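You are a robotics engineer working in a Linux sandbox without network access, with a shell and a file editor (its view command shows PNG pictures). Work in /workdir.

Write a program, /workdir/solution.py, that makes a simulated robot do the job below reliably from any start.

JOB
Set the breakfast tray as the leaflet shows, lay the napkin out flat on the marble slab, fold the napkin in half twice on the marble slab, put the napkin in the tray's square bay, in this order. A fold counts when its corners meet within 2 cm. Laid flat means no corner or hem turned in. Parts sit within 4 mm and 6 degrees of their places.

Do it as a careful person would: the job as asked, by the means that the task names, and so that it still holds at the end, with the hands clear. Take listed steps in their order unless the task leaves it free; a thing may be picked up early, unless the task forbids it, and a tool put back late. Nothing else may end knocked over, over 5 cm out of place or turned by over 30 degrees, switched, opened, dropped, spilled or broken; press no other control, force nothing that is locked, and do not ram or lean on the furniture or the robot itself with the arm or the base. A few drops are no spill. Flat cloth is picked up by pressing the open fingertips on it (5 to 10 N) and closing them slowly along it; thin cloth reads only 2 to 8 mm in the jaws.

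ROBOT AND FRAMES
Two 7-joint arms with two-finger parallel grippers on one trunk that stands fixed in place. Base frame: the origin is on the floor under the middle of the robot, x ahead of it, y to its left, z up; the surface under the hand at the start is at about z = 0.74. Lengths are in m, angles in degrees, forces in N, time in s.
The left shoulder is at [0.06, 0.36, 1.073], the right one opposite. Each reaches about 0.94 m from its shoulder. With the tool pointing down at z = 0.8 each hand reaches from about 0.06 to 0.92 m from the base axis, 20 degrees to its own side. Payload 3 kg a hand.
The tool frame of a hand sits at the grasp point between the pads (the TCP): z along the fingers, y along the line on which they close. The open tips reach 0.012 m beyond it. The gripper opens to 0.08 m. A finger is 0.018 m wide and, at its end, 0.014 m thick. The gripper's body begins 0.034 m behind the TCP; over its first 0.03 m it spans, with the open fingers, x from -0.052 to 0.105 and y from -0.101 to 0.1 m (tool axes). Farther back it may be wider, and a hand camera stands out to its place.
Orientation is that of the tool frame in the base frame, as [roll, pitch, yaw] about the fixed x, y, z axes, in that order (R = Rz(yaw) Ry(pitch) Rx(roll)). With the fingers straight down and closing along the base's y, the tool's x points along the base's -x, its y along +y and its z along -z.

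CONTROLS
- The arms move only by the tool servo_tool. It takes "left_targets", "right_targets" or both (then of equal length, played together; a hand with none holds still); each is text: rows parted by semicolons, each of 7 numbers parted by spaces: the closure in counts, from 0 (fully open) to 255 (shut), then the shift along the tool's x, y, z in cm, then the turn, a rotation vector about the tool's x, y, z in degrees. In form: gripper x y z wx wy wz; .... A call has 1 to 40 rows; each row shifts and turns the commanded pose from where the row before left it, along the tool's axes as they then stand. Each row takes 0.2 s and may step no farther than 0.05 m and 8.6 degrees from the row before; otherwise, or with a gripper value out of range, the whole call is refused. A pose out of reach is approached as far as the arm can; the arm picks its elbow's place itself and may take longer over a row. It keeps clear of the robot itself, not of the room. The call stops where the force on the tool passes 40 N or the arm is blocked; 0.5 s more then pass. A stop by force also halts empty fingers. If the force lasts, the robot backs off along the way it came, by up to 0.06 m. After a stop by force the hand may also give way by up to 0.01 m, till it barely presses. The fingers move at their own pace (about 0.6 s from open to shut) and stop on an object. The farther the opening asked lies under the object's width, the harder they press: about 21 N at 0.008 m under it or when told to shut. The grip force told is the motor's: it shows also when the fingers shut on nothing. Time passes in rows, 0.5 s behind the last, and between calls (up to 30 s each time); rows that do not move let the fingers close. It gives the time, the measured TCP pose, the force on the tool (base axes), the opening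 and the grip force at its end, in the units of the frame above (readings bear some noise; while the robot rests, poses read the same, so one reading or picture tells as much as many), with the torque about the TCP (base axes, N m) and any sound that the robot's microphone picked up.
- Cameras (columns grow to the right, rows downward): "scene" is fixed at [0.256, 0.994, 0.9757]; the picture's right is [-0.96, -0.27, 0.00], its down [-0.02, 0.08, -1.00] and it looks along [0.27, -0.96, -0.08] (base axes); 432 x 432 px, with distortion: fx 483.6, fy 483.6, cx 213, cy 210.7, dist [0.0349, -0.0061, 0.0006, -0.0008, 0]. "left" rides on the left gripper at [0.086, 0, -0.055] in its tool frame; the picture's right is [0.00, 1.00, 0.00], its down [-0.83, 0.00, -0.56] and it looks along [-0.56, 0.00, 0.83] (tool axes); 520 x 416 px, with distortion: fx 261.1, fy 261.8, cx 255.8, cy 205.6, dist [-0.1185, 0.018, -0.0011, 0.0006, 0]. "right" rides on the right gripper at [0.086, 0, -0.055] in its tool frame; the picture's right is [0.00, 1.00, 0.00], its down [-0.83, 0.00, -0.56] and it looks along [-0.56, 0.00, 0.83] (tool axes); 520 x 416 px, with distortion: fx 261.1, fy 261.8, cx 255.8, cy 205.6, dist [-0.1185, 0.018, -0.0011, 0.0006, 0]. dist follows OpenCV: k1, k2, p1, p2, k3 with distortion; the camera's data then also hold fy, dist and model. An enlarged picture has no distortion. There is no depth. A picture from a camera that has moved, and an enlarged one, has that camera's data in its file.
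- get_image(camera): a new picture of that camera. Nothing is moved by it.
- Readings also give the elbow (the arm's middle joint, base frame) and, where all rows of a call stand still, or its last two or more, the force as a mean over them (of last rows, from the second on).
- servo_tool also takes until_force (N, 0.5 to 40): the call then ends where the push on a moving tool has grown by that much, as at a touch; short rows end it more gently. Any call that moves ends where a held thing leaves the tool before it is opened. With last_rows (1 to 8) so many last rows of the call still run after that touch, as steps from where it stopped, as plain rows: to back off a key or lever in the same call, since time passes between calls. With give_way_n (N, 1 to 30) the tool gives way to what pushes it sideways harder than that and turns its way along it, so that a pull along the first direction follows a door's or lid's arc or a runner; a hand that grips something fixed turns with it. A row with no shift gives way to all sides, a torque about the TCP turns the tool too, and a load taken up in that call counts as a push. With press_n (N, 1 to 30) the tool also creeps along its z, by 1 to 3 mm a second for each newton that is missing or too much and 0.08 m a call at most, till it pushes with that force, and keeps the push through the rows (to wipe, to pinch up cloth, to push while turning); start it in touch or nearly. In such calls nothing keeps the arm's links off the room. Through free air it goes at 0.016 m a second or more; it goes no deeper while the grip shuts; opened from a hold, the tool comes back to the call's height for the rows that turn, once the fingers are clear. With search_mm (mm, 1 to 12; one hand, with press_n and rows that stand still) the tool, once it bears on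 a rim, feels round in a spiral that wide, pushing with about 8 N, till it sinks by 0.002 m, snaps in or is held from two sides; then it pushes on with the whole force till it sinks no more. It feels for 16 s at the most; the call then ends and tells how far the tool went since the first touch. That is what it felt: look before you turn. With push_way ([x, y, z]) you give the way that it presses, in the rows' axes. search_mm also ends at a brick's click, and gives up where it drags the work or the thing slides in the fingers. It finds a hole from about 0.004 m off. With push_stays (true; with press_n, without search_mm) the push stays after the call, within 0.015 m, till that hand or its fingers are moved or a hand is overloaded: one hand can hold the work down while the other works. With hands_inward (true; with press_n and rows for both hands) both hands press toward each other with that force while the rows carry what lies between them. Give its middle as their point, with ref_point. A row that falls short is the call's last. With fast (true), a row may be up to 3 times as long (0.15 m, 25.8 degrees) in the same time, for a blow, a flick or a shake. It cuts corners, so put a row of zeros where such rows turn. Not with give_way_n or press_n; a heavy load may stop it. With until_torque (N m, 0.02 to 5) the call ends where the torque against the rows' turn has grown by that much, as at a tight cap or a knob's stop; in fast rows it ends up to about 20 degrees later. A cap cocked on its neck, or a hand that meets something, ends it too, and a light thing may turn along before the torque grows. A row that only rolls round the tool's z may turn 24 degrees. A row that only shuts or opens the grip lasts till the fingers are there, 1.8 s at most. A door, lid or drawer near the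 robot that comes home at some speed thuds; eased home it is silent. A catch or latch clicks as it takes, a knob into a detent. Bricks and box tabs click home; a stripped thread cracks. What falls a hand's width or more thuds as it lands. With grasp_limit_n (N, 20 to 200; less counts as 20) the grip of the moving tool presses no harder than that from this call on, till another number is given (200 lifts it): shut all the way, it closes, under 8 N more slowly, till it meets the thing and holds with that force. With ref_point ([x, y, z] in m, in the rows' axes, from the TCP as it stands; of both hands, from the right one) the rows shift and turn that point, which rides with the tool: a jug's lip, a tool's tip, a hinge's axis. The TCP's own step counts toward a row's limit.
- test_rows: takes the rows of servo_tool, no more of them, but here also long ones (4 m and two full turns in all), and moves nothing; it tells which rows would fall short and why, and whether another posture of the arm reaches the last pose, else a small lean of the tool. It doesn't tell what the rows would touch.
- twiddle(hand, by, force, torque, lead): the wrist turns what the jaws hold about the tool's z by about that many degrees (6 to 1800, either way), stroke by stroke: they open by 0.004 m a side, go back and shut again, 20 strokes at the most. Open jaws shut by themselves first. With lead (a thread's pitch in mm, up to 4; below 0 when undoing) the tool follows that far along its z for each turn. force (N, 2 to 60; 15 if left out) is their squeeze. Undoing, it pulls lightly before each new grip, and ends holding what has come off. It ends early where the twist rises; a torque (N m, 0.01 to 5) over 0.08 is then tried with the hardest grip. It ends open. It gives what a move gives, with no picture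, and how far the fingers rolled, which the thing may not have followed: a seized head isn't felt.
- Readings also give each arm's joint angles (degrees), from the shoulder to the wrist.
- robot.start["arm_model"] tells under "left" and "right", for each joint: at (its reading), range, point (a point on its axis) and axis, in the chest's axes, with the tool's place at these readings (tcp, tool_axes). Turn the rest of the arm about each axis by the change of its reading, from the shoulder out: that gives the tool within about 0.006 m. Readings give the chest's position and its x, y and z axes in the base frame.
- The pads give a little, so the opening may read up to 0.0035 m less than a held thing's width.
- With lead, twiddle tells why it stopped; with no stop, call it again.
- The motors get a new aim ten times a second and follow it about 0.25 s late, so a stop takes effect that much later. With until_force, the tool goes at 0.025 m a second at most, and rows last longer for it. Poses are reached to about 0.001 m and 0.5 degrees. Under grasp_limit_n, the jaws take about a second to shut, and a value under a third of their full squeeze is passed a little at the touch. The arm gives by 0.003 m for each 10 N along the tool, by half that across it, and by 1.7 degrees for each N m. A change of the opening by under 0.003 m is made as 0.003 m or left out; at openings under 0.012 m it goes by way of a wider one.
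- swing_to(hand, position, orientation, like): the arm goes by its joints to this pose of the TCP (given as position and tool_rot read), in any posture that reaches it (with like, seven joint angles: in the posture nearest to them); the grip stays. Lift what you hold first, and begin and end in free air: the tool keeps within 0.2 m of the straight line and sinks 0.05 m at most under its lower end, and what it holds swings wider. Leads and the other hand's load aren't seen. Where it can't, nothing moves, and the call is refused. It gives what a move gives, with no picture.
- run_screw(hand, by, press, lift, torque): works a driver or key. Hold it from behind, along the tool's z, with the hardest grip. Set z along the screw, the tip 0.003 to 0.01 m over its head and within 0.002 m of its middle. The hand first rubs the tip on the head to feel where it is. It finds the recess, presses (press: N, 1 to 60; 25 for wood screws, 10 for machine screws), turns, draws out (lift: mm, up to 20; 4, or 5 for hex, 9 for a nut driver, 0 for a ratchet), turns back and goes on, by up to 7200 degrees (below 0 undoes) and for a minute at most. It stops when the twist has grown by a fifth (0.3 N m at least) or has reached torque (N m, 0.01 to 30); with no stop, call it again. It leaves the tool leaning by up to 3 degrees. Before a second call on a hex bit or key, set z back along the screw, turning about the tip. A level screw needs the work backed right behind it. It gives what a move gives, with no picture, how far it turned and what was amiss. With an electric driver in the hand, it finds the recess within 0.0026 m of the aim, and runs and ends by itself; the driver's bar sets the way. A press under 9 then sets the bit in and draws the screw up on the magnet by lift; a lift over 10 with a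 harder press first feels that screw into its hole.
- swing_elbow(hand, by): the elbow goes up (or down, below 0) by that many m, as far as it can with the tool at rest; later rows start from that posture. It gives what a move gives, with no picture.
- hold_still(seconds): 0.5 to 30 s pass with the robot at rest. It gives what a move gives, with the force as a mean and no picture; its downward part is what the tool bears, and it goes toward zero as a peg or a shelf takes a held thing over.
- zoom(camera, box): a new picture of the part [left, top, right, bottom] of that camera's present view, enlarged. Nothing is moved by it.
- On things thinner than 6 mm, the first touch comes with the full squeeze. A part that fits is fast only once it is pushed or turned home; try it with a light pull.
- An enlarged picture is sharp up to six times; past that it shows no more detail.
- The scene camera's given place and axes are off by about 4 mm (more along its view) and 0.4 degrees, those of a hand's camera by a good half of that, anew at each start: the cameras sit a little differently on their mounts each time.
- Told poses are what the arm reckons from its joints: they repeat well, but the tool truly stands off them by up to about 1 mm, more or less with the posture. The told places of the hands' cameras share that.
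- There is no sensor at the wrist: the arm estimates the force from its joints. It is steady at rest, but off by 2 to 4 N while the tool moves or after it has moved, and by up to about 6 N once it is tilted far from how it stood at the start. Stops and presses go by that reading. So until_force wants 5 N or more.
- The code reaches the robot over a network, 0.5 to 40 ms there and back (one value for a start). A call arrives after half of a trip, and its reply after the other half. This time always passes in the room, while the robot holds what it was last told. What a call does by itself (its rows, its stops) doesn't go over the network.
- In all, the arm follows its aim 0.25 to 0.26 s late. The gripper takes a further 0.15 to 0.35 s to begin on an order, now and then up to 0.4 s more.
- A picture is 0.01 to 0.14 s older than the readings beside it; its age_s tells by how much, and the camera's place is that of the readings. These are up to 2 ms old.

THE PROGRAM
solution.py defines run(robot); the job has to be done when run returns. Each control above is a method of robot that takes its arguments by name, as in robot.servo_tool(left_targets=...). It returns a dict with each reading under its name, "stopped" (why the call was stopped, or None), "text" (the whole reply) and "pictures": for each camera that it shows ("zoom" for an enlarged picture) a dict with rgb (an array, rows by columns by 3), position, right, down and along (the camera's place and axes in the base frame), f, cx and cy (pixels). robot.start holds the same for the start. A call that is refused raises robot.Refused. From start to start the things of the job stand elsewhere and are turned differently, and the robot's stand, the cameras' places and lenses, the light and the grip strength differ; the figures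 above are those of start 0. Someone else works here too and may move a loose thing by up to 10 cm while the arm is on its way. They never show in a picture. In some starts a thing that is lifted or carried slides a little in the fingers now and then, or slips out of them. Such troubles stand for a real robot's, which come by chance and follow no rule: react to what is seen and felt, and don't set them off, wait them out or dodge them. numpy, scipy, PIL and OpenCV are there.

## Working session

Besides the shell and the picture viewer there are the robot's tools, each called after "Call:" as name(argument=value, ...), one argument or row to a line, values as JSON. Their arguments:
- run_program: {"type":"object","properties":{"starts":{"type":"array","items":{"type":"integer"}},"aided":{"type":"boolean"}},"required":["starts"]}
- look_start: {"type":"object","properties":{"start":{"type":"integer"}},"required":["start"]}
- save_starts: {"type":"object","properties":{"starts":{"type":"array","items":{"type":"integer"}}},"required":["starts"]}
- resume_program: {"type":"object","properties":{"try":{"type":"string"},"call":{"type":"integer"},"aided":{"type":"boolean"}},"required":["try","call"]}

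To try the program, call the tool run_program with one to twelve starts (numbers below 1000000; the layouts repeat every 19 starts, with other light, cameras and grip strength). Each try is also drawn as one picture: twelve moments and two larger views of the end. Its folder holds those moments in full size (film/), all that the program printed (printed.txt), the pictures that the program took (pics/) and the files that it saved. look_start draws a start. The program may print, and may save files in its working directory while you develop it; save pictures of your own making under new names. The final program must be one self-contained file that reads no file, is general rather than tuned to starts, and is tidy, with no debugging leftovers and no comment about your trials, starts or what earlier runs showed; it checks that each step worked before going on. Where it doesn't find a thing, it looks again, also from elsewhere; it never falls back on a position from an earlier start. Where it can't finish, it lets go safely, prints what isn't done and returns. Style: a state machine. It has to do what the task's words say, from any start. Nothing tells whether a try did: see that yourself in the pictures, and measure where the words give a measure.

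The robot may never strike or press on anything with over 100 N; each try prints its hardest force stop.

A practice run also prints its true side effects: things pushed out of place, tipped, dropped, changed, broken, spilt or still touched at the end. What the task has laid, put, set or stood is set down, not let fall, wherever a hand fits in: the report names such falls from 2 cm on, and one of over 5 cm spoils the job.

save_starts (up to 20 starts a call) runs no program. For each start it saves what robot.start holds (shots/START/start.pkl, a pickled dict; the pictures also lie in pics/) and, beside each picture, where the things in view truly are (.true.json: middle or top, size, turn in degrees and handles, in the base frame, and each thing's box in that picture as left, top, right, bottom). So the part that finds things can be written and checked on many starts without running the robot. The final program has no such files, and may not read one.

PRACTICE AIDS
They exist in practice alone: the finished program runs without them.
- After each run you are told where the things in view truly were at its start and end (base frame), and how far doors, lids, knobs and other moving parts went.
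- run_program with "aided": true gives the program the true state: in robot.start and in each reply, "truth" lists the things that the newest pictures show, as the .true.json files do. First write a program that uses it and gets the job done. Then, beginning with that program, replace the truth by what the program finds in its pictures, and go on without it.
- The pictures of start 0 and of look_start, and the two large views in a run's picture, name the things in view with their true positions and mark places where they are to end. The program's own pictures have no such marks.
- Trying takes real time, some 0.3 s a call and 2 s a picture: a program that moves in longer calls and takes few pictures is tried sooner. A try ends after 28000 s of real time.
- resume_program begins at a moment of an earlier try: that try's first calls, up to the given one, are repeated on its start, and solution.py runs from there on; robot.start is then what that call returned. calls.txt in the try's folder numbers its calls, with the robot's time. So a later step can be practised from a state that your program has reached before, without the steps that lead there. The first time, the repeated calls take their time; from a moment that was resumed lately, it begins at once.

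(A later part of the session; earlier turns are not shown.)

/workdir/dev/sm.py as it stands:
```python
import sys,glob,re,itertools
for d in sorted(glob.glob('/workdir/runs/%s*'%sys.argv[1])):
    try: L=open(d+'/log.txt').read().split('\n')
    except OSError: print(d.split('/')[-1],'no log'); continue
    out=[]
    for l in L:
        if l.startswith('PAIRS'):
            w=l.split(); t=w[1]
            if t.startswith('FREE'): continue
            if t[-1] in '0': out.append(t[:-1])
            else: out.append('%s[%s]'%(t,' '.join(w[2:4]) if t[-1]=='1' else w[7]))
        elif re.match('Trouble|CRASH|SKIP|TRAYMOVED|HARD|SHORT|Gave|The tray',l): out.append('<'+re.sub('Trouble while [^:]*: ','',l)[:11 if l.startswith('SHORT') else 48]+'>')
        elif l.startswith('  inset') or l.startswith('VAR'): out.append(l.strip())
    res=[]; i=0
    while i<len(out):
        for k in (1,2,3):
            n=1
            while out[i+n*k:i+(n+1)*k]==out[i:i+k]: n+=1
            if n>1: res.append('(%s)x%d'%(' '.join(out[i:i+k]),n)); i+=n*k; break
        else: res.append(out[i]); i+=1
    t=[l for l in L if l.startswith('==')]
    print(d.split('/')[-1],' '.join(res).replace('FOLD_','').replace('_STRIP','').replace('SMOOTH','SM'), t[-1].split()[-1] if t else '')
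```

Call:
run_program(
  starts=[195,196,197,198,201,202,203,204,206,208,190,194],
  aided=true,
)

```text
start 195: the program ran to its end; ended at 901 s after 472 calls; force stops 0; side effects: none; picture: runs/056_start195/film.png
truly, at the start (base frame, m): blue coffee beaker middle [0.81, 0.248, 0.773], turned 38.0 degrees; small honey pot middle [0.751, 0.333, 0.766], turned -120.0 degrees; yellow egg cup middle [0.634, 0.227, 0.763], turned -93.0 degrees; boiled egg middle [0.71, 0.234, 0.767], turned -140.0 degrees; salt shaker middle [0.544, 0.224, 0.769], turned 178.0 degrees; pepper shaker middle [0.489, 0.233, 0.769], turned -145.0 degrees; green butter pot middle [0.444, 0.177, 0.754], turned 81.0 degrees; napkin middle [0.638, -0.044, 0.756], its own corners [[0.654, -0.016, 0.741], [0.733, -0.039, 0.743], [0.705, -0.144, 0.742], [0.497, 0.008, 0.741]], 34% lying open; marble slab top [0.645, -0.06, 0.74], turned 90.0 degrees; tray's square bay top [0.571, -0.406, 0.747], turned -90.0 degrees; wooden egg rest middle [0.61, 0.32, 0.749], turned -90.0 degrees; fat ball middle [0.505, 0.45, 0.781], turned -90.0 degrees; breakfast tray middle [0.638, -0.406, 0.756], turned -90.0 degrees; red feeder roof middle [0.675, 0.5, 0.78], turned 0.0 degrees; fat ball middle [0.505, 0.53, 0.781], turned -90.0 degrees; slotted plant pot middle [0.505, -0.61, 0.771], turned -90.0 degrees
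truly, at the end (base frame, m): blue coffee beaker middle [0.81, 0.248, 0.773], turned 38.0 degrees; small honey pot middle [0.752, 0.333, 0.766], turned -120.0 degrees; yellow egg cup middle [0.591, 0.277, 0.763], turned -97.0 degrees; boiled egg middle [0.721, 0.298, 0.763], turned -154.0 degrees; salt shaker middle [0.543, 0.287, 0.755], turned -179.0 degrees; pepper shaker middle [0.486, 0.267, 0.769], turned -146.0 degrees; green butter pot middle [0.442, 0.272, 0.754], turned 81.0 degrees; napkin middle [0.564, -0.4, 0.75], its own corners [[0.487, -0.325, 0.749], [0.483, -0.329, 0.749], [0.481, -0.33, 0.748], [0.487, -0.327, 0.755]], 25% lying open; marble slab top [0.645, -0.06, 0.74], turned 90.0 degrees; tray's square bay top [0.571, -0.406, 0.747], turned -90.0 degrees; wooden egg rest middle [0.61, 0.32, 0.749], turned -90.0 degrees; fat ball middle [0.505, 0.45, 0.781], turned -90.0 degrees; red feeder roof middle [0.675, 0.5, 0.78], turned 0.0 degrees; fat ball middle [0.505, 0.53, 0.781], turned -90.0 degrees; slotted plant pot middle [0.505, -0.61, 0.771], turned -90.0 degrees; slotted plant pot middle [0.505, -0.693, 0.771], turned -90.0 degrees

start 196: the program ran to its end; ended at 902 s after 464 calls; force stops 0; side effects: none; picture: runs/056_start196/film.png
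truly, at the start (base frame, m): blue coffee beaker middle [0.737, 0.303, 0.773], turned 148.0 degrees; small honey pot middle [0.827, 0.339, 0.766], turned 22.0 degrees; yellow egg cup middle [0.624, 0.276, 0.763], turned 163.0 degrees; boiled egg middle [0.533, 0.246, 0.767], turned 13.0 degrees; salt shaker middle [0.69, 0.405, 0.769], turned -18.0 degrees; pepper shaker middle [0.488, 0.315, 0.769], turned 83.0 degrees; green butter pot middle [0.478, 0.37, 0.754], turned 176.0 degrees; napkin middle [0.621, -0.013, 0.755], its own corners [[0.653, 0.0, 0.741], [0.675, -0.08, 0.741], [0.563, -0.176, 0.741], [0.544, 0.111, 0.741]], 40% lying open; marble slab top [0.645, -0.01, 0.74], turned 90.0 degrees; tray's square bay top [0.571, -0.356, 0.747], turned -90.0 degrees; fat ball middle [0.505, 0.66, 0.781], turned -90.0 degrees; fat ball middle [0.505, 0.58, 0.781], turned -90.0 degrees; short roof peg middle [0.5, 0.747, 0.767], turned -90.0 degrees; short roof peg middle [0.545, 0.747, 0.767], turned -90.0 degrees; fat ball middle [0.505, 0.5, 0.781], turned -90.0 degrees; breakfast tray middle [0.638, -0.356, 0.756], turned -90.0 degrees
truly, at the end (base frame, m): blue coffee beaker middle [0.771, 0.355, 0.773], turned 144.0 degrees; small honey pot middle [0.827, 0.339, 0.766], turned 22.0 degrees; yellow egg cup middle [0.624, 0.324, 0.763], turned 157.0 degrees; boiled egg middle [0.533, 0.316, 0.761], turned 3.0 degrees; salt shaker middle [0.69, 0.405, 0.769], turned -18.0 degrees; pepper shaker middle [0.488, 0.315, 0.769], turned 83.0 degrees; green butter pot middle [0.478, 0.37, 0.754], turned 176.0 degrees; napkin middle [0.722, 0.039, 0.744], its own corners [[0.537, 0.077, 0.741], [0.794, 0.239, 0.741], [0.656, -0.005, 0.741], [0.734, -0.11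, 0.745]], 63% lying open; marble slab top [0.645, -0.01, 0.74], turned 90.0 degrees; tray's square bay top [0.571, -0.356, 0.747], turned -90.0 degrees; red feeder roof middle [0.675, 0.55, 0.78], turned 0.0 degrees; wooden egg rest middle [0.61, 0.37, 0.749], turned -90.0 degrees; breakfast leaflet middle [0.933, 0.051, 0.873], turned -90.0 degrees

start 197: the program ran to its end; ended at 609 s after 373 calls; force stops 0; side effects: none; picture: runs/056_start197/film.png
truly, at the start (base frame, m): blue coffee beaker middle [0.793, 0.245, 0.773], turned 3.0 degrees; small honey pot middle [0.454, 0.31, 0.766], turned 166.0 degrees; yellow egg cup middle [0.704, 0.204, 0.763], turned 140.0 degrees; boiled egg middle [0.671, 0.292, 0.767], turned -22.0 degrees; salt shaker middle [0.493, 0.371, 0.769], turned 16.0 degrees; pepper shaker middle [0.427, 0.217, 0.769], turned 45.0 degrees; green butter pot middle [0.591, 0.216, 0.754], turned 87.0 degrees; napkin middle [0.581, -0.077, 0.755], its own corners [[0.612, -0.044, 0.741], [0.671, -0.105, 0.741], [0.61, -0.187, 0.744], [0.451, 0.006, 0.741]], 36% lying open; marble slab top [0.595, -0.06, 0.74], turned 90.0 degrees; tray's square bay top [0.521, -0.406, 0.747], turned -90.0 degrees; breakfast tray middle [0.588, -0.406, 0.756], turned -90.0 degrees; wooden egg rest middle [0.56, 0.32, 0.749], turned -90.0 degrees; clear sight tube middle [0.685, -0.605, 0.774], turned -90.0 degrees; cork stopper middle [0.615, -0.603, 0.765], turned -90.0 degrees; breakfast leaflet middle [0.887, -0.06, 0.873], turned -90.0 degrees; level float middle [0.54, -0.605, 0.785], turned -90.0 degrees
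truly, at the end (base frame, m): blue coffee beaker middle [0.793, 0.245, 0.773], turned 3.0 degrees; small honey pot middle [0.454, 0.31, 0.766], turned 166.0 degrees; yellow egg cup middle [0.712, 0.277, 0.763], turned 135.0 degrees; boiled egg middle [0.671, 0.292, 0.767], turned -21.0 degrees; salt shaker middle [0.493, 0.371, 0.769], turned 16.0 degrees; pepper shaker middle [0.426, 0.27, 0.769], turned 46.0 degrees; green butter pot middle [0.591, 0.272, 0.754], turned 88.0 degrees; napkin middle [0.519, -0.406, 0.75], its own corners [[0.445, -0.324, 0.75], [0.444, -0.323, 0.749], [0.442, -0.323, 0.748], [0.446, -0.333, 0.752]], 25% lying open; marble slab top [0.595, -0.06, 0.74], turned 90.0 degrees; tray's square bay top [0.521, -0.406, 0.747], turned -90.0 degrees; fat ball middle [0.455, 0.53, 0.781], turned -90.0 degrees; fat ball middle [0.455, 0.61, 0.781], turned -90.0 degrees; slotted plant pot middle [0.455, -0.61, 0.771], turned -90.0 degrees; fat ball middle [0.455, 0.45, 0.781], turned -90.0 degrees; level float middle [0.54, -0.605, 0.785], turned -90.0 degrees; slotted plant pot middle [0.455, -0.693, 0.771], turned -90.0 degrees

start 198: the program ran to its end; ended at 800 s after 418 calls; force stops 0; side effects: none; picture: runs/056_start198/film.png
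truly, at the start (base frame, m): blue coffee beaker middle [0.757, 0.23, 0.773], turned 67.0 degrees; small honey pot middle [0.475, 0.257, 0.766], turned -92.0 degrees; yellow egg cup middle [0.727, 0.346, 0.763], turned -162.0 degrees; boiled egg middle [0.647, 0.236, 0.767], turned 109.0 degrees; salt shaker middle [0.576, 0.249, 0.769], turned 47.0 degrees; pepper shaker middle [0.534, 0.413, 0.769], turned -35.0 degrees; green butter pot middle [0.467, 0.365, 0.754], turned -56.0 degrees; napkin middle [0.64, -0.015, 0.755], its own corners [[0.679, 0.011, 0.741], [0.732, -0.07, 0.762], [0.636, -0.119, 0.741], [0.548, 0.088, 0.741]], 36% lying open; marble slab top [0.645, -0.01, 0.74], turned 90.0 degrees; tray's square bay top [0.571, -0.356, 0.747], turned -90.0 degrees; breakfast tray middle [0.638, -0.356, 0.756], turned -90.0 degrees; wooden egg rest middle [0.61, 0.37, 0.749], turned -90.0 degrees; fat ball middle [0.505, 0.5, 0.781], turned -90.0 degrees; red feeder roof middle [0.675, 0.55, 0.78], turned 0.0 degrees; fat ball middle [0.505, 0.58, 0.781], turned -90.0 degrees; level float middle [0.59, -0.555, 0.785], turned -90.0 degrees
truly, at the end (base frame, m): blue coffee beaker middle [0.775, 0.33, 0.773], turned 9.0 degrees; small honey pot middle [0.475, 0.328, 0.766], turned -92.0 degrees; yellow egg cup middle [0.727, 0.347, 0.763], turned -161.0 degrees; boiled egg middle [0.645, 0.325, 0.76], turned -143.0 degrees; salt shaker middle [0.572, 0.334, 0.755], turned 20.0 degrees; pepper shaker middle [0.534, 0.413, 0.769], turned -35.0 degrees; green butter pot middle [0.467, 0.366, 0.754], turned -56.0 degrees; napkin middle [0.564, -0.356, 0.75], its own corners [[0.485, -0.277, 0.754], [0.485, -0.28, 0.752], [0.486, -0.276, 0.752], [0.482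, -0.294, 0.751]], 26% lying open; marble slab top [0.645, -0.01, 0.74], turned 90.0 degrees; tray's square bay top [0.571, -0.356, 0.747], turned -90.0 degrees; fat ball middle [0.505, 0.58, 0.781], turned -90.0 degrees; fat ball middle [0.505, 0.5, 0.781], turned -90.0 degrees; slotted plant pot middle [0.505, -0.56, 0.771], turned -90.0 degrees; fat ball middle [0.505, 0.66, 0.781], turned -90.0 degrees; slotted plant pot middle [0.505, -0.643, 0.771], turned -90.0 degrees; level float middle [0.59, -0.555, 0.785], turned -90.0 degrees

start 201: the program ran to its end; ended at 904 s after 494 calls; force stops 0; side effects: none; picture: runs/056_start201/film.png
truly, at the start (base frame, m): blue coffee beaker middle [0.659, 0.195, 0.773], turned -113.0 degrees; small honey pot middle [0.793, 0.238, 0.766], turned 173.0 degrees; yellow egg cup middle [0.545, 0.133, 0.763], turned 20.0 degrees; boiled egg middle [0.455, 0.139, 0.767], turned -95.0 degrees; salt shaker middle [0.344, 0.288, 0.769], turned -51.0 degrees; pepper shaker middle [0.437, 0.24, 0.769], turned -164.0 degrees; green butter pot middle [0.372, 0.205, 0.754], turned -31.0 degrees; napkin middle [0.489, -0.18, 0.757], its own corners [[0.507, -0.141, 0.741], [0.588, -0.185, 0.768], [0.512, -0.279, 0.741], [0.342, -0.117, 0.741]], 36% lying open; marble slab top [0.545, -0.11, 0.74], turned 90.0 degrees; tray's square bay top [0.471, -0.456, 0.747], turned -90.0 degrees; breakfast tray middle [0.538, -0.456, 0.756], turned -90.0 degrees; wooden egg rest middle [0.51, 0.27, 0.749], turned -90.0 degrees; red feeder roof middle [0.575, 0.45, 0.78], turned 0.0 degrees; fat ball middle [0.405, 0.4, 0.781], turned -90.0 degrees; breakfast leaflet middle [0.834, -0.031, 0.873], turned -91.0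 degrees; fat ball middle [0.405, 0.48, 0.781], turned -90.0 degrees
truly, at the end (base frame, m): blue coffee beaker middle [0.663, 0.223, 0.773], turned -123.0 degrees; small honey pot middle [0.793, 0.238, 0.766], turned 173.0 degrees; yellow egg cup middle [0.546, 0.224, 0.763], turned 18.0 degrees; boiled egg middle [0.457, 0.212, 0.762], turned -162.0 degrees; salt shaker middle [0.344, 0.288, 0.769], turned -51.0 degrees; pepper shaker middle [0.434, 0.246, 0.769], turned -153.0 degrees; green butter pot middle [0.372, 0.205, 0.754], turned -31.0 degrees; napkin middle [0.463, -0.065, 0.742], its own corners [[0.624, 0.011, 0.741], [0.307, 0.008, 0.744], [0.3, 0.005, 0.748], [0.617, 0.017, 0.746]], 50% lying open; marble slab top [0.545, -0.11, 0.74], turned 90.0 degrees; tray's square bay top [0.471, -0.456, 0.747], turned -90.0 degrees; fat ball middle [0.405, 0.56, 0.781], turned -90.0 degrees; fat ball middle [0.405, 0.48, 0.781], turned -90.0 degrees; short roof peg middle [0.4, 0.647, 0.767], turned -90.0 degrees; short roof peg middle [0.445, 0.647, 0.767], turned -90.0 degrees; fat ball middle [0.405, 0.4, 0.781], turned -90.0 degrees; red feeder roof middle [0.575, 0.45, 0.78], turned 0.0 degrees

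start 202: the program ran to its end; ended at 916 s after 480 calls; force stops 3, the hardest at 51 N; side effects: none; picture: runs/056_start202/film.png
truly, at the start (base frame, m): blue coffee beaker middle [0.719, 0.211, 0.773], turned -146.0 degrees; small honey pot middle [0.83, 0.221, 0.766], turned 34.0 degrees; yellow egg cup middle [0.75, 0.333, 0.763], turned -42.0 degrees; boiled egg middle [0.627, 0.196, 0.767], turned -132.0 degrees; salt shaker middle [0.554, 0.193, 0.769], turned -176.0 degrees; pepper shaker middle [0.527, 0.251, 0.769], turned -90.0 degrees; green butter pot middle [0.442, 0.302, 0.754], turned 92.0 degrees; napkin middle [0.588, -0.06, 0.755], its own corners [[0.611, -0.02, 0.741], [0.678, -0.07, 0.741], [0.615, -0.14, 0.741], [0.462, 0.007, 0.741]], 36% lying open; marble slab top [0.645, -0.06, 0.74], turned 90.0 degrees; tray's square bay top [0.571, -0.406, 0.747], turned -90.0 degrees; breakfast tray middle [0.638, -0.406, 0.756], turned -90.0 degrees; wooden egg rest middle [0.61, 0.32, 0.749], turned -90.0 degrees; fat ball middle [0.505, 0.45, 0.781], turned -90.0 degrees; red feeder roof middle [0.675, 0.5, 0.78], turned 0.0 degrees; breakfast leaflet middle [0.917, -0.061, 0.873], turned -94.0 degrees; fat ball middle [0.505, 0.53, 0.781], turned -90.0 degrees
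truly, at the end (base frame, m): blue coffee beaker middle [0.719, 0.293, 0.765], turned -178.0 degrees; small honey pot middle [0.835, 0.249, 0.766], turned 34.0 degrees; yellow egg cup middle [0.752, 0.346, 0.763], turned -52.0 degrees; boiled egg middle [0.627, 0.279, 0.76], turned 167.0 degrees; salt shaker middle [0.552, 0.268, 0.769], turned -171.0 degrees; pepper shaker middle [0.518, 0.271, 0.769], turned -66.0 degrees; napkin middle [0.572, -0.399, 0.75], its own corners [[0.494, -0.323, 0.752], [0.499, -0.32, 0.749], [0.499, -0.317, 0.751], [0.494, -0.324, 0.749]], 26% lying open; marble slab top [0.645, -0.06, 0.74], turned 90.0 degrees; tray's square bay top [0.571, -0.406, 0.747], turned -90.0 degrees; breakfast leaflet middle [0.89, -0.036, 0.873], turned -106.0 degrees; wooden egg rest middle [0.607, 0.331, 0.749], turned -87.0 degrees; slotted plant pot middle [0.505, -0.61, 0.771], turned -90.0 degrees; slotted plant pot middle [0.505, -0.693, 0.771], turned -90.0 degrees; red feeder roof middle [0.675, 0.5, 0.78], turned 0.0 degrees; level float middle [0.59, -0.605, 0.785], turned -90.0 degrees; slotted plant pot middle [0.505, -0.776, 0.771], turned -90.0 degrees

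start 203: the program ran to its end; ended at 904 s after 457 calls; force stops 0; side effects: none; picture: runs/056_start203/film.png
truly, at the start (base frame, m): blue coffee beaker middle [0.455, 0.23, 0.773], turned 37.0 degrees; small honey pot middle [0.634, 0.225, 0.766], turned 140.0 degrees; yellow egg cup middle [0.715, 0.355, 0.763], turned -48.0 degrees; boiled egg middle [0.717, 0.281, 0.767], turned -85.0 degrees; salt shaker middle [0.364, 0.322, 0.769], turned -137.0 degrees; pepper shaker middle [0.538, 0.195, 0.769], turned -79.0 degrees; green butter pot middle [0.547, 0.247, 0.754], turned -87.0 degrees; napkin middle [0.476, -0.088, 0.756], its own corners [[0.509, -0.056, 0.741], [0.575, -0.097, 0.741], [0.463, -0.225, 0.741], [0.383, 0.0, 0.741]], 35% lying open; marble slab top [0.545, -0.06, 0.74], turned 90.0 degrees; tray's square bay top [0.471, -0.406, 0.747], turned -90.0 degrees; wooden egg rest middle [0.51, 0.32, 0.749], turned -90.0 degrees; breakfast tray middle [0.538, -0.406, 0.756], turned -90.0 degrees; red feeder roof middle [0.575, 0.5, 0.78], turned 0.0 degrees; fat ball middle [0.405, 0.45, 0.781], turned -90.0 degrees; breakfast leaflet middle [0.811, -0.051, 0.873], turned -90.0 degrees; fat ball middle [0.405, 0.53, 0.781], turned -90.0 degrees
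truly, at the end (base frame, m): blue coffee beaker middle [0.449, 0.281, 0.773], turned 28.0 degrees; small honey pot middle [0.634, 0.278, 0.766], turned 138.0 degrees; yellow egg cup middle [0.715, 0.355, 0.763], turned -48.0 degrees; boiled egg middle [0.717, 0.281, 0.767], turned -85.0 degrees; salt shaker middle [0.364, 0.322, 0.769], turned -137.0 degrees; pepper shaker middle [0.483, 0.244, 0.755], turned -96.0 degrees; green butter pot middle [0.551, 0.275, 0.754], turned -86.0 degrees; napkin middle [0.462, -0.017, 0.741], its own corners [[0.624, 0.139, 0.748], [0.619, -0.18, 0.754], [0.302, -0.175, 0.733], [0.303, 0.143, 0.736]], 98% lying open; marble slab top [0.545, -0.06, 0.74], turned 90.0 degrees; tray's square bay top [0.471, -0.406, 0.747], turned -90.0 degrees; fat ball middle [0.405, 0.53, 0.781], turned -90.0 degrees; fat ball middle [0.405, 0.61, 0.781], turned -90.0 degrees; fat ball middle [0.405, 0.45, 0.781], turned -90.0 degrees; short roof peg middle [0.4, 0.697, 0.767], turned -90.0 degrees; short roof peg middle [0.445, 0.697, 0.767], turned -90.0 degrees; red feeder roof middle [0.575, 0.5, 0.78], turned 0.0 degrees

start 204: the program ran to its end; ended at 808 s after 449 calls; force stops 0; side effects: none; picture: runs/056_start204/film.png
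truly, at the start (base frame, m): blue coffee beaker middle [0.377, 0.318, 0.773], turned 169.0 degrees; small honey pot middle [0.515, 0.179, 0.766], turned 90.0 degrees; yellow egg cup middle [0.602, 0.244, 0.763], turned -98.0 degrees; boiled egg middle [0.398, 0.233, 0.767], turned -148.0 degrees; salt shaker middle [0.496, 0.252, 0.769], turned -28.0 degrees; pepper shaker middle [0.653, 0.354, 0.769], turned -22.0 degrees; green butter pot middle [0.453, 0.33, 0.754], turned 93.0 degrees; napkin middle [0.494, -0.045, 0.753], its own corners [[0.527, -0.013, 0.741], [0.595, -0.073, 0.741], [0.525, -0.192, 0.741], [0.347, 0.01, 0.741]], 38% lying open; marble slab top [0.545, -0.06, 0.74], turned 90.0 degrees; tray's square bay top [0.471, -0.406, 0.747], turned -90.0 degrees; wooden egg rest middle [0.51, 0.32, 0.749], turned -90.0 degrees; breakfast tray middle [0.538, -0.406, 0.756], turned -90.0 degrees; fat ball middle [0.405, 0.45, 0.781], turned -90.0 degrees; red feeder roof middle [0.575, 0.5, 0.78], turned 0.0 degrees; breakfast leaflet middle [0.814, 0.033, 0.873], turned -85.0 degrees; fat ball middle [0.405, 0.53, 0.781], turned -90.0 degrees
truly, at the end (base frame, m): blue coffee beaker middle [0.376, 0.325, 0.773], turned 175.0 degrees; small honey pot middle [0.513, 0.277, 0.766], turned 91.0 degrees; yellow egg cup middle [0.602, 0.244, 0.763], turned -98.0 degrees; boiled egg middle [0.404, 0.286, 0.761], turned 171.0 degrees; salt shaker middle [0.479, 0.291, 0.769], turned 41.0 degrees; pepper shaker middle [0.653, 0.354, 0.769], turned -22.0 degrees; green butter pot middle [0.453, 0.33, 0.754], turned 93.0 degrees; napkin middle [0.472, -0.406, 0.75], its own corners [[0.398, -0.322, 0.75], [0.397, -0.322, 0.749], [0.404, -0.32, 0.749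], [0.399, -0.332, 0.751]], 26% lying open; marble slab top [0.545, -0.06, 0.74], turned 90.0 degrees; tray's square bay top [0.471, -0.406, 0.747], turned -90.0 degrees; fat ball middle [0.405, 0.53, 0.781], turned -90.0 degrees; fat ball middle [0.405, 0.61, 0.781], turned -90.0 degrees; slotted plant pot middle [0.405, -0.61, 0.771], turned -90.0 degrees; fat ball middle [0.405, 0.45, 0.781], turned -90.0 degrees; level float middle [0.49, -0.605, 0.785], turned -90.0 degrees; slotted plant pot middle [0.405, -0.693, 0.771], turned -90.0 degrees

start 206: the program ran to its end; ended at 907 s after 526 calls; force stops 0; side effects: none; picture: runs/056_start206/film.png
truly, at the start (base frame, m): blue coffee beaker middle [0.625, 0.325, 0.773], turned -130.0 degrees; small honey pot middle [0.486, 0.299, 0.766], turned 161.0 degrees; yellow egg cup middle [0.38, 0.456, 0.763], turned 6.0 degrees; boiled egg middle [0.45, 0.424, 0.767], turned -110.0 degrees; salt shaker middle [0.426, 0.329, 0.769], turned 174.0 degrees; pepper shaker middle [0.387, 0.382, 0.769], turned -28.0 degrees; green butter pot middle [0.662, 0.449, 0.754], turned -121.0 degrees; napkin middle [0.503, 0.085, 0.755], its own corners [[0.53, 0.114, 0.741], [0.602, 0.072, 0.741], [0.526, -0.058, 0.741], [0.372, 0.141, 0.742]], 35% lying open; marble slab top [0.545, 0.04, 0.74], turned 90.0 degrees; tray's square bay top [0.471, -0.306, 0.747], turned -90.0 degrees; wooden egg rest middle [0.51, 0.42, 0.749], turned -90.0 degrees; fat ball middle [0.405, 0.55, 0.781], turned -90.0 degrees; red feeder roof middle [0.575, 0.6, 0.78], turned 0.0 degrees; breakfast tray middle [0.538, -0.306, 0.756], turned -90.0 degrees; fat ball middle [0.405, 0.63, 0.781], turned -90.0 degrees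; breakfast leaflet middle [0.818, 0.098, 0.873], turned -94.0 degrees
truly, at the end (base frame, m): blue coffee beaker middle [0.626, 0.378, 0.773], turned -128.0 degrees; small honey pot middle [0.486, 0.379, 0.766], turned 161.0 degrees; yellow egg cup middle [0.38, 0.456, 0.763], turned 6.0 degrees; boiled egg middle [0.45, 0.424, 0.767], turned -110.0 degrees; salt shaker middle [0.423, 0.368, 0.769], turned 171.0 degrees; pepper shaker middle [0.387, 0.382, 0.769], turned -28.0 degrees; green butter pot middle [0.662, 0.449, 0.754], turned -121.0 degrees; napkin middle [0.46, -0.291, 0.75], its own corners [[0.373, -0.21, 0.748], [0.39, -0.219, 0.748], [0.395, -0.218, 0.747], [0.376, -0.214, 0.754]], 27% lying open; marble slab top [0.545, 0.04, 0.74], turned 90.0 degrees; tray's square bay top [0.471, -0.306, 0.747], turned -90.0 degrees; fat ball middle [0.405, 0.55, 0.781], turned -90.0 degrees; fat ball middle [0.405, 0.63, 0.781], turned -90.0 degrees; fat ball middle [0.405, 0.71, 0.781], turned -90.0 degrees; red feeder roof middle [0.575, 0.6, 0.78], turned 0.0 degrees; breakfast tray middle [0.538, -0.306, 0.756], turned -90.0 degrees; wooden egg rest middle [0.51, 0.421, 0.749], turned -90.0 degrees

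start 208: the program ran to its end; ended at 938 s after 505 calls; force stops 4, the hardest at 50 N; side effects: none; picture: runs/056_start208/film.png
truly, at the start (base frame, m): blue coffee beaker middle [0.81, 0.336, 0.773], turned -60.0 degrees; small honey pot middle [0.698, 0.419, 0.766], turned 13.0 degrees; yellow egg cup middle [0.609, 0.336, 0.763], turned -156.0 degrees; boiled egg middle [0.48, 0.309, 0.767], turned -82.0 degrees; salt shaker middle [0.486, 0.374, 0.769], turned -62.0 degrees; pepper shaker middle [0.541, 0.292, 0.769], turned -85.0 degrees; green butter pot middle [0.466, 0.456, 0.754], turned -93.0 degrees; napkin middle [0.575, 0.027, 0.756], its own corners [[0.606, 0.074, 0.741], [0.681, 0.019, 0.746], [0.603, -0.067, 0.741], [0.444, 0.108, 0.742]], 35% lying open; marble slab top [0.595, 0.04, 0.74], turned 90.0 degrees; tray's square bay top [0.521, -0.306, 0.747], turned -90.0 degrees; wooden egg rest middle [0.56, 0.42, 0.749], turned -90.0 degrees; breakfast tray middle [0.588, -0.306, 0.756], turned -90.0 degrees; fat ball middle [0.455, 0.55, 0.781], turned -90.0 degrees; red feeder roof middle [0.625, 0.6, 0.78], turned 0.0 degrees; breakfast leaflet middle [0.83, 0.056, 0.873], turned -94.0 degrees; level float middle [0.54, -0.505, 0.785], turned -90.0 degrees
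truly, at the end (base frame, m): blue coffee beaker middle [0.81, 0.336, 0.773], turned -60.0 degrees; small honey pot middle [0.698, 0.419, 0.766], turned 13.0 degrees; yellow egg cup middle [0.609, 0.377, 0.763], turned -158.0 degrees; boiled egg middle [0.481, 0.382, 0.763], turned -72.0 degrees; salt shaker middle [0.489, 0.421, 0.769], turned -66.0 degrees; pepper shaker middle [0.536, 0.383, 0.755], turned 24.0 degrees; green butter pot middle [0.466, 0.456, 0.754], turned -93.0 degrees; napkin middle [0.525, -0.3, 0.75], its own corners [[0.448, -0.226, 0.756], [0.451, -0.225, 0.751], [0.449, -0.224, 0.753], [0.449, -0.225, 0.755]], 26% lying open; marble slab top [0.595, 0.04, 0.74], turned 90.0 degrees; tray's square bay top [0.521, -0.306, 0.747], turned -90.0 degrees; breakfast leaflet middle [0.836, 0.075, 0.873], turned -107.0 degrees; slotted plant pot middle [0.455, -0.593, 0.771], turned -90.0 degrees; slotted plant pot middle [0.455, -0.51, 0.771], turned -90.0 degrees; wooden egg rest middle [0.56, 0.428, 0.749], turned -99.0 degrees; slotted plant pot middle [0.455, -0.676, 0.771], turned -90.0 degrees; level float middle [0.54, -0.505, 0.785], turned -90.0 degrees

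start 190: the program ran to its end; ended at 910 s after 473 calls; force stops 1, the hardest at 40 N; side effects: none; picture: runs/056_start190/film.png
truly, at the start (base frame, m): blue coffee beaker middle [0.46, 0.215, 0.773], turned 96.0 degrees; small honey pot middle [0.704, 0.304, 0.766], turned 170.0 degrees; yellow egg cup middle [0.799, 0.211, 0.763], turned -121.0 degrees; boiled egg middle [0.585, 0.213, 0.767], turned -59.0 degrees; salt shaker middle [0.571, 0.343, 0.769], turned -16.0 degrees; pepper shaker middle [0.379, 0.354, 0.769], turned -150.0 degrees; green butter pot middle [0.323, 0.207, 0.754], turned -157.0 degrees; napkin middle [0.409, -0.063, 0.755], its own corners [[0.443, -0.031, 0.741], [0.498, -0.092, 0.759], [0.437, -0.183, 0.741], [0.303, 0.031, 0.743]], 33% lying open; marble slab top [0.495, -0.06, 0.74], turned 90.0 degrees; tray's square bay top [0.421, -0.406, 0.747], turned -90.0 degrees; wooden egg rest middle [0.46, 0.32, 0.749], turned -90.0 degrees; breakfast leaflet middle [0.738, -0.061, 0.873], turned -94.0 degrees; red feeder roof middle [0.525, 0.5, 0.78], turned 0.0 degrees; fat ball middle [0.355, 0.45, 0.781], turned -90.0 degrees; breakfast tray middle [0.488, -0.406, 0.756], turned -90.0 degrees; fat ball middle [0.355, 0.53, 0.781], turned -90.0 degrees
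truly, at the end (base frame, m): blue coffee beaker middle [0.46, 0.276, 0.773], turned 100.0 degrees; small honey pot middle [0.704, 0.304, 0.766], turned 170.0 degrees; yellow egg cup middle [0.799, 0.211, 0.763], turned -121.0 degrees; boiled egg middle [0.591, 0.267, 0.761], turned -13.0 degrees; salt shaker middle [0.571, 0.343, 0.769], turned -16.0 degrees; pepper shaker middle [0.379, 0.354, 0.769], turned -150.0 degrees; green butter pot middle [0.36, 0.149, 0.754], turned -162.0 degrees; napkin middle [0.325, -0.018, 0.743], its own corners [[0.408, 0.067, 0.742], [0.412, 0.056, 0.743], [0.412, 0.063, 0.743], [0.27, -0.07, 0.748]], 25% lying open; marble slab top [0.495, -0.06, 0.74], turned 90.0 degrees; tray's square bay top [0.421, -0.406, 0.747], turned -90.0 degrees; fat ball middle [0.355, 0.53, 0.781], turned -90.0 degrees; fat ball middle [0.355, 0.61, 0.781], turned -90.0 degrees; fat ball middle [0.355, 0.45, 0.781], turned -90.0 degrees; red feeder roof middle [0.525, 0.5, 0.78], turned 0.0 degrees; short roof peg middle [0.395, 0.697, 0.767], turned -90.0 degrees; short roof peg middle [0.35, 0.697, 0.767], turned -90.0 degrees

start 194: the program ran to its end; ended at 903 s after 473 calls; force stops 0; side effects: none; picture: runs/056_start194/film.png
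truly, at the start (base frame, m): blue coffee beaker middle [0.742, 0.414, 0.773], turned -73.0 degrees; small honey pot middle [0.644, 0.435, 0.766], turned 94.0 degrees; yellow egg cup middle [0.421, 0.345, 0.763], turned 30.0 degrees; boiled egg middle [0.739, 0.501, 0.767], turned 53.0 degrees; salt shaker middle [0.387, 0.495, 0.769], turned -3.0 degrees; pepper shaker middle [0.602, 0.37, 0.769], turned 33.0 degrees; green butter pot middle [0.365, 0.44, 0.754], turned 70.0 degrees; napkin middle [0.522, 0.062, 0.757], its own corners [[0.542, 0.096, 0.741], [0.621, 0.05, 0.767], [0.554, -0.043, 0.741], [0.385, 0.116, 0.741]], 37% lying open; marble slab top [0.545, 0.09, 0.74], turned 90.0 degrees; tray's square bay top [0.471, -0.256, 0.747], turned -90.0 degrees; breakfast leaflet middle [0.787, 0.093, 0.873], turned -92.0 degrees; wooden egg rest middle [0.51, 0.47, 0.749], turned -90.0 degrees; breakfast tray middle [0.538, -0.256, 0.756], turned -90.0 degrees; fat ball middle [0.405, 0.6, 0.781], turned -90.0 degrees; red feeder roof middle [0.575, 0.65, 0.78], turned 0.0 degrees; fat ball middle [0.405, 0.68, 0.781], turned -90.0 degrees
truly, at the end (base frame, m): blue coffee beaker middle [0.742, 0.414, 0.773], turned -73.0 degrees; small honey pot middle [0.644, 0.435, 0.766], turned 94.0 degrees; yellow egg cup middle [0.42, 0.426, 0.763], turned 34.0 degrees; boiled egg middle [0.739, 0.501, 0.767], turned 53.0 degrees; salt shaker middle [0.387, 0.495, 0.769], turned -3.0 degrees; pepper shaker middle [0.601, 0.418, 0.769], turned 37.0 degrees; green butter pot middle [0.365, 0.44, 0.754], turned 70.0 degrees; napkin middle [0.465, 0.102, 0.742], its own corners [[0.626, 0.167, 0.749], [0.614, 0.186, 0.75], [0.3, 0.177, 0.747], [0.316, 0.182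, 0.745]], 50% lying open; marble slab top [0.545, 0.09, 0.74], turned 90.0 degrees; tray's square bay top [0.471, -0.256, 0.747], turned -90.0 degrees; fat ball middle [0.405, 0.6, 0.781], turned -90.0 degrees; fat ball middle [0.405, 0.68, 0.781], turned -90.0 degrees; red feeder roof middle [0.575, 0.65, 0.78], turned 0.0 degrees; wooden egg rest middle [0.51, 0.47, 0.749], turned -90.0 degrees; fat ball middle [0.405, 0.76, 0.781], turned -90.0 degrees; breakfast leaflet middle [0.788, 0.092, 0.873], turned -92.0 degrees
```

```bash
cd /workdir; python3 dev/sm.py 056; echo; python3 dev/sm.py 054
```

```text
056_start190 <HARD 104.7 {} stopped in row 18 (left hand): the> (SPREAD SM SM)x2 <the napkin was not caught.> (SM)x2 <the napkin was not caught.> SM OFFER FOLD1[11/10 11/9] OFFER1[9/9 11/10] OFFER1[9/9 11/9] FOLD2[195/194] OFFER2[195/195] <Gave up: time> 897.2
056_start194 SPREAD SM OFFER FOLD1[12/11 12/4] OFFER1[8/6 12/6] OFFER1[8/6 13/5] FOLD2[23/22] (SPREAD)x6 SM OFFER FOLD1[16/15 21/21] OFFER1[17/17 22/22] <Gave up: time> 898.8
056_start195 (SPREAD)x3 <SHORT left > (SPREAD)x2 (SM)x2 OFFER FOLD1[5/4 6/4] OFFER1[5/3 11/9] MIDDLE1[6/4 7/6] OFFER1[6/4 6/4] FOLD2[12/9] OFFER2[11/7] stow[11/9] stow[11/8] stow[12/9] stow[10/7] STOW2[10/7] <Gave up: time> 799.8
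056_start196 SPREAD SM OFFER FOLD1[4/3 10/9] OFFER1[3/3 10/10] OFFER1[4/4 8/8] FOLD2[201/201] (SPREAD)x2 SM OFFER FOLD1[9/5 10/10] (SPREAD)x3 <SHORT left > SPREAD <Gave up: time> 891.7
056_start197 SPREAD SM OFFER FOLD1[3/2 8/7] (OFFER1[3/2 7/6])x2 FOLD2[11/11] OFFER2[11/10] stow[8/7] stow[9/8] stow[10/9] stow[11/11] STOW2[11/11] <Gave up checking the finished tray. Not done: se> 585.2
056_start198 SPREAD SM OFFER FOLD1[2/2 9/8] OFFER1[5/5 8/8] OFFER1[4/4 7/7] FOLD2[11/11] OFFER2[11/11] (stow[16/16])x2 stow[15/15] stow[18/18] STOW2[18/18] <Gave up checking the finished tray. Not done: se> 785.5
056_start201 (SPREAD)x2 SM OFFER FOLD1[16/11 18/18] OFFER1[15/14 18/18] OFFER1[14/11 18/18] FOLD2[194/194] (SPREAD)x3 OFFER MIDDLE OFFER HANG_OUT SM OFFER FOLD1[8/8 9/7] OFFER1[9/8 10/9] <Gave up: time> 887.9
056_start202 <HARD 108.6 {} stopped in row 3 (left hand): the > SPREAD (SM)x2 OFFER HANG_OUT MIDDLE SPREAD SM OFFER FOLD1[9/9 14/14] OFFER1[8/6 15/15] OFFER1[9/8 14/13] FOLD2[9/9] OFFER2[9/8] (stow[8/8] stow[9/9])x2 STOW2[9/9] <HARD 801.7 {} stopped in row 4 (left hand): the > <Gave up: time> 814.0
056_start203 (SPREAD)x2 (SM)x2 (SPREAD)x2 SM (SPREAD)x3 (SM)x2 SPREAD SM OFFER <Gave up: time> 892.4
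056_start204 SPREAD SM OFFER FOLD1[5/4 7/7] (OFFER1[4/4 8/8])x2 OFFER1[5/4 8/8] OFFER1[4/4 8/8] OFFER1[3/3 8/8] FOLD2[10/10] OFFER2[10/9] (stow[12/12])x3 stow[13/13] STOW2[13/13] <Gave up checking the finished tray. Not done: se> 794.9
056_start206 SPREAD SM OFFER FOLD1[6/6 11/7] OFFER1[6/6 11/7] OFFER1[6/6 10/7] FOLD2[10/7] OFFER2[10/7] (stow[9/6])x2 stow[8/6] stow[9/6] STOW2[10/7] (CENTRE2[22/22])x2 CENTRE2[23/23] (<no hand can get at the napkin.>)x15 <Gave up: time> 895.4
056_start208 SPREAD OFFER HANG_OUT MIDDLE SPREAD SM OFFER FOLD1[6/4 19/17] OFFER1[6/2 18/16] OFFER1[7/4 19/17] FOLD2[8/6] OFFER2[7/4] stow[7/3] stow[6/3] stow[6/4] stow[7/3] STOW2[6/3] <HARD 723.5 {} stopped in row 27 (left hand): the> <HARD 828.8 {} stopped in row 27 (left hand): the> <HARD 936.8 {} stopped in row 4 (left hand): the > <Gave up: time> 841.3

054_start190 (SPREAD)x2 SM OFFER FOLD1[4/4 11/11] OFFER1[5/5 11/10] OFFER1[4/4 10/9] FOLD2[17/15] OFFER2[16/14] stow[16/15] stow[16/13] stow[16/12] stow[16/15] STOW2[15/15] <The tray is set, and the napkin lies folded in i> 557.9
054_start191 SPREAD SM MIDDLE OFFER FOLD1[8/8 9/5] (OFFER1[5/5 9/5])x2 OFFER1[6/5 10/5] FOLD2[11/9] OFFER2[11/9] (stow[11/9])x2 stow[12/10] stow[11/8] STOW2[11/8] <The tray is set, and the napkin lies folded in i> 533.8
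054_start192 <SHORT left > <HARD 109.2 {'until_force': 15} stopped in row 4 > (<SHORT left > <the left hand was stopped on its way (fell short>)x2 (SPREAD)x4 OFFER MIDDLE SM OFFER HANG_OUT SM OFFER FOLD1[5/4 6/6] OFFER1[3/3 5/5] OFFER1[2/1 5/5] FOLD2[7/7] (OFFER2[7/7])x3 stow[8/7] (stow[7/7])x2 stow[9/8] STOW2[9/8] <Gave up: time> 876.8
054_start193 SPREAD SM OFFER FOLD1[3/3 7/7] OFFER1[2/2 5/4] OFFER1[4/4 4/4] FOLD2[13/13] OFFER2[14/13] stow[17/17] stow[16/16] (stow[16/15])x2 STOW2[16/15] <The tray is set, and the napkin lies folded in i> 445.4
054_start194 SPREAD SM OFFER FOLD1[2/2 14/5] OFFER1[2/2 14/5] MIDDLE1[2/2 14/4] OFFER1[2/2 13/6] FOLD2[13/13] OFFER2[13/13] stow[12/12] stow[15/13] stow[15/11] stow[16/14] STOW2[17/15] <The tray is set, and the napkin lies folded in i> 472.9
054_start199 <SHORT right> SPREAD SM OFFER FOLD1[4/4 7/7] OFFER1[4/4 8/8] OFFER1[5/4 7/6] FOLD2[9/9] OFFER2[9/9] (stow[8/8])x2 stow[9/9] stow[11/11] STOW2[11/11] <The tray is set, and the napkin lies folded in i> 477.5
054_start200 <SHORT left > SPREAD SM OFFER FOLD1[3/3 9/6] (OFFER1[2/2 9/6])x2 FOLD2[15/14] OFFER2[15/13] stow[15/14] stow[16/14] stow[14/13] stow[14/12] STOW2[13/11] <The tray is set, and the napkin lies folded in i> 504.2
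054_start202 <HARD 154.6 {} stopped in row 3 (left hand): the > SPREAD SM OFFER HANG_OUT MIDDLE SPREAD SM OFFER FOLD1[19/19 24/24] OFFER1[20/20 26/26] OFFER1[20/19 26/26] FOLD2[28/28] OFFER2[29/29] stow[30/30] (stow[33/33])x2 stow[36/35] STOW2[36/35] <The tray is set, and the napkin lies folded in i> 719.0
054_start203 (SPREAD)x3 OFFER HANG_OUT (SM SPREAD)x4 SM <Gave up: time> 890.8
054_start205 (<SHORT left >)x2 SPREAD <SHORT right> SPREAD SM OFFER FOLD1[5/4 13/13] OFFER1[5/4 14/14] FOLD2[12/12] OFFER2[12/12] stow[13/12] (stow[12/11])x2 stow[11/11] STOW2[8/8] <The tray is set, and the napkin lies folded in i> 501.9
054_start207 <HARD 105.4 {} stopped in row 16 (left hand): the> SPREAD (OFFER)x2 HANG_OUT MIDDLE SPREAD SM OFFER FOLD1[5/5 16/11] OFFER1[5/4 14/9] OFFER1[5/4 15/9] FOLD2[16/16] OFFER2[16/16] (stow[16/16])x2 stow[15/15] stow[17/17] STOW2[16/16] <The tray is set, and the napkin lies folded in i> 654.2
054_start208 (SPREAD SM)x2 OFFER FOLD1[5/2 28/26] OFFER1[5/1 28/27] FOLD2[13/10] OFFER2[13/8] stow[13/10] stow[12/9] stow[11/9] stow[10/5] STOW2[10/4] <The tray is set, and the napkin lies folded in i> 533.8
```

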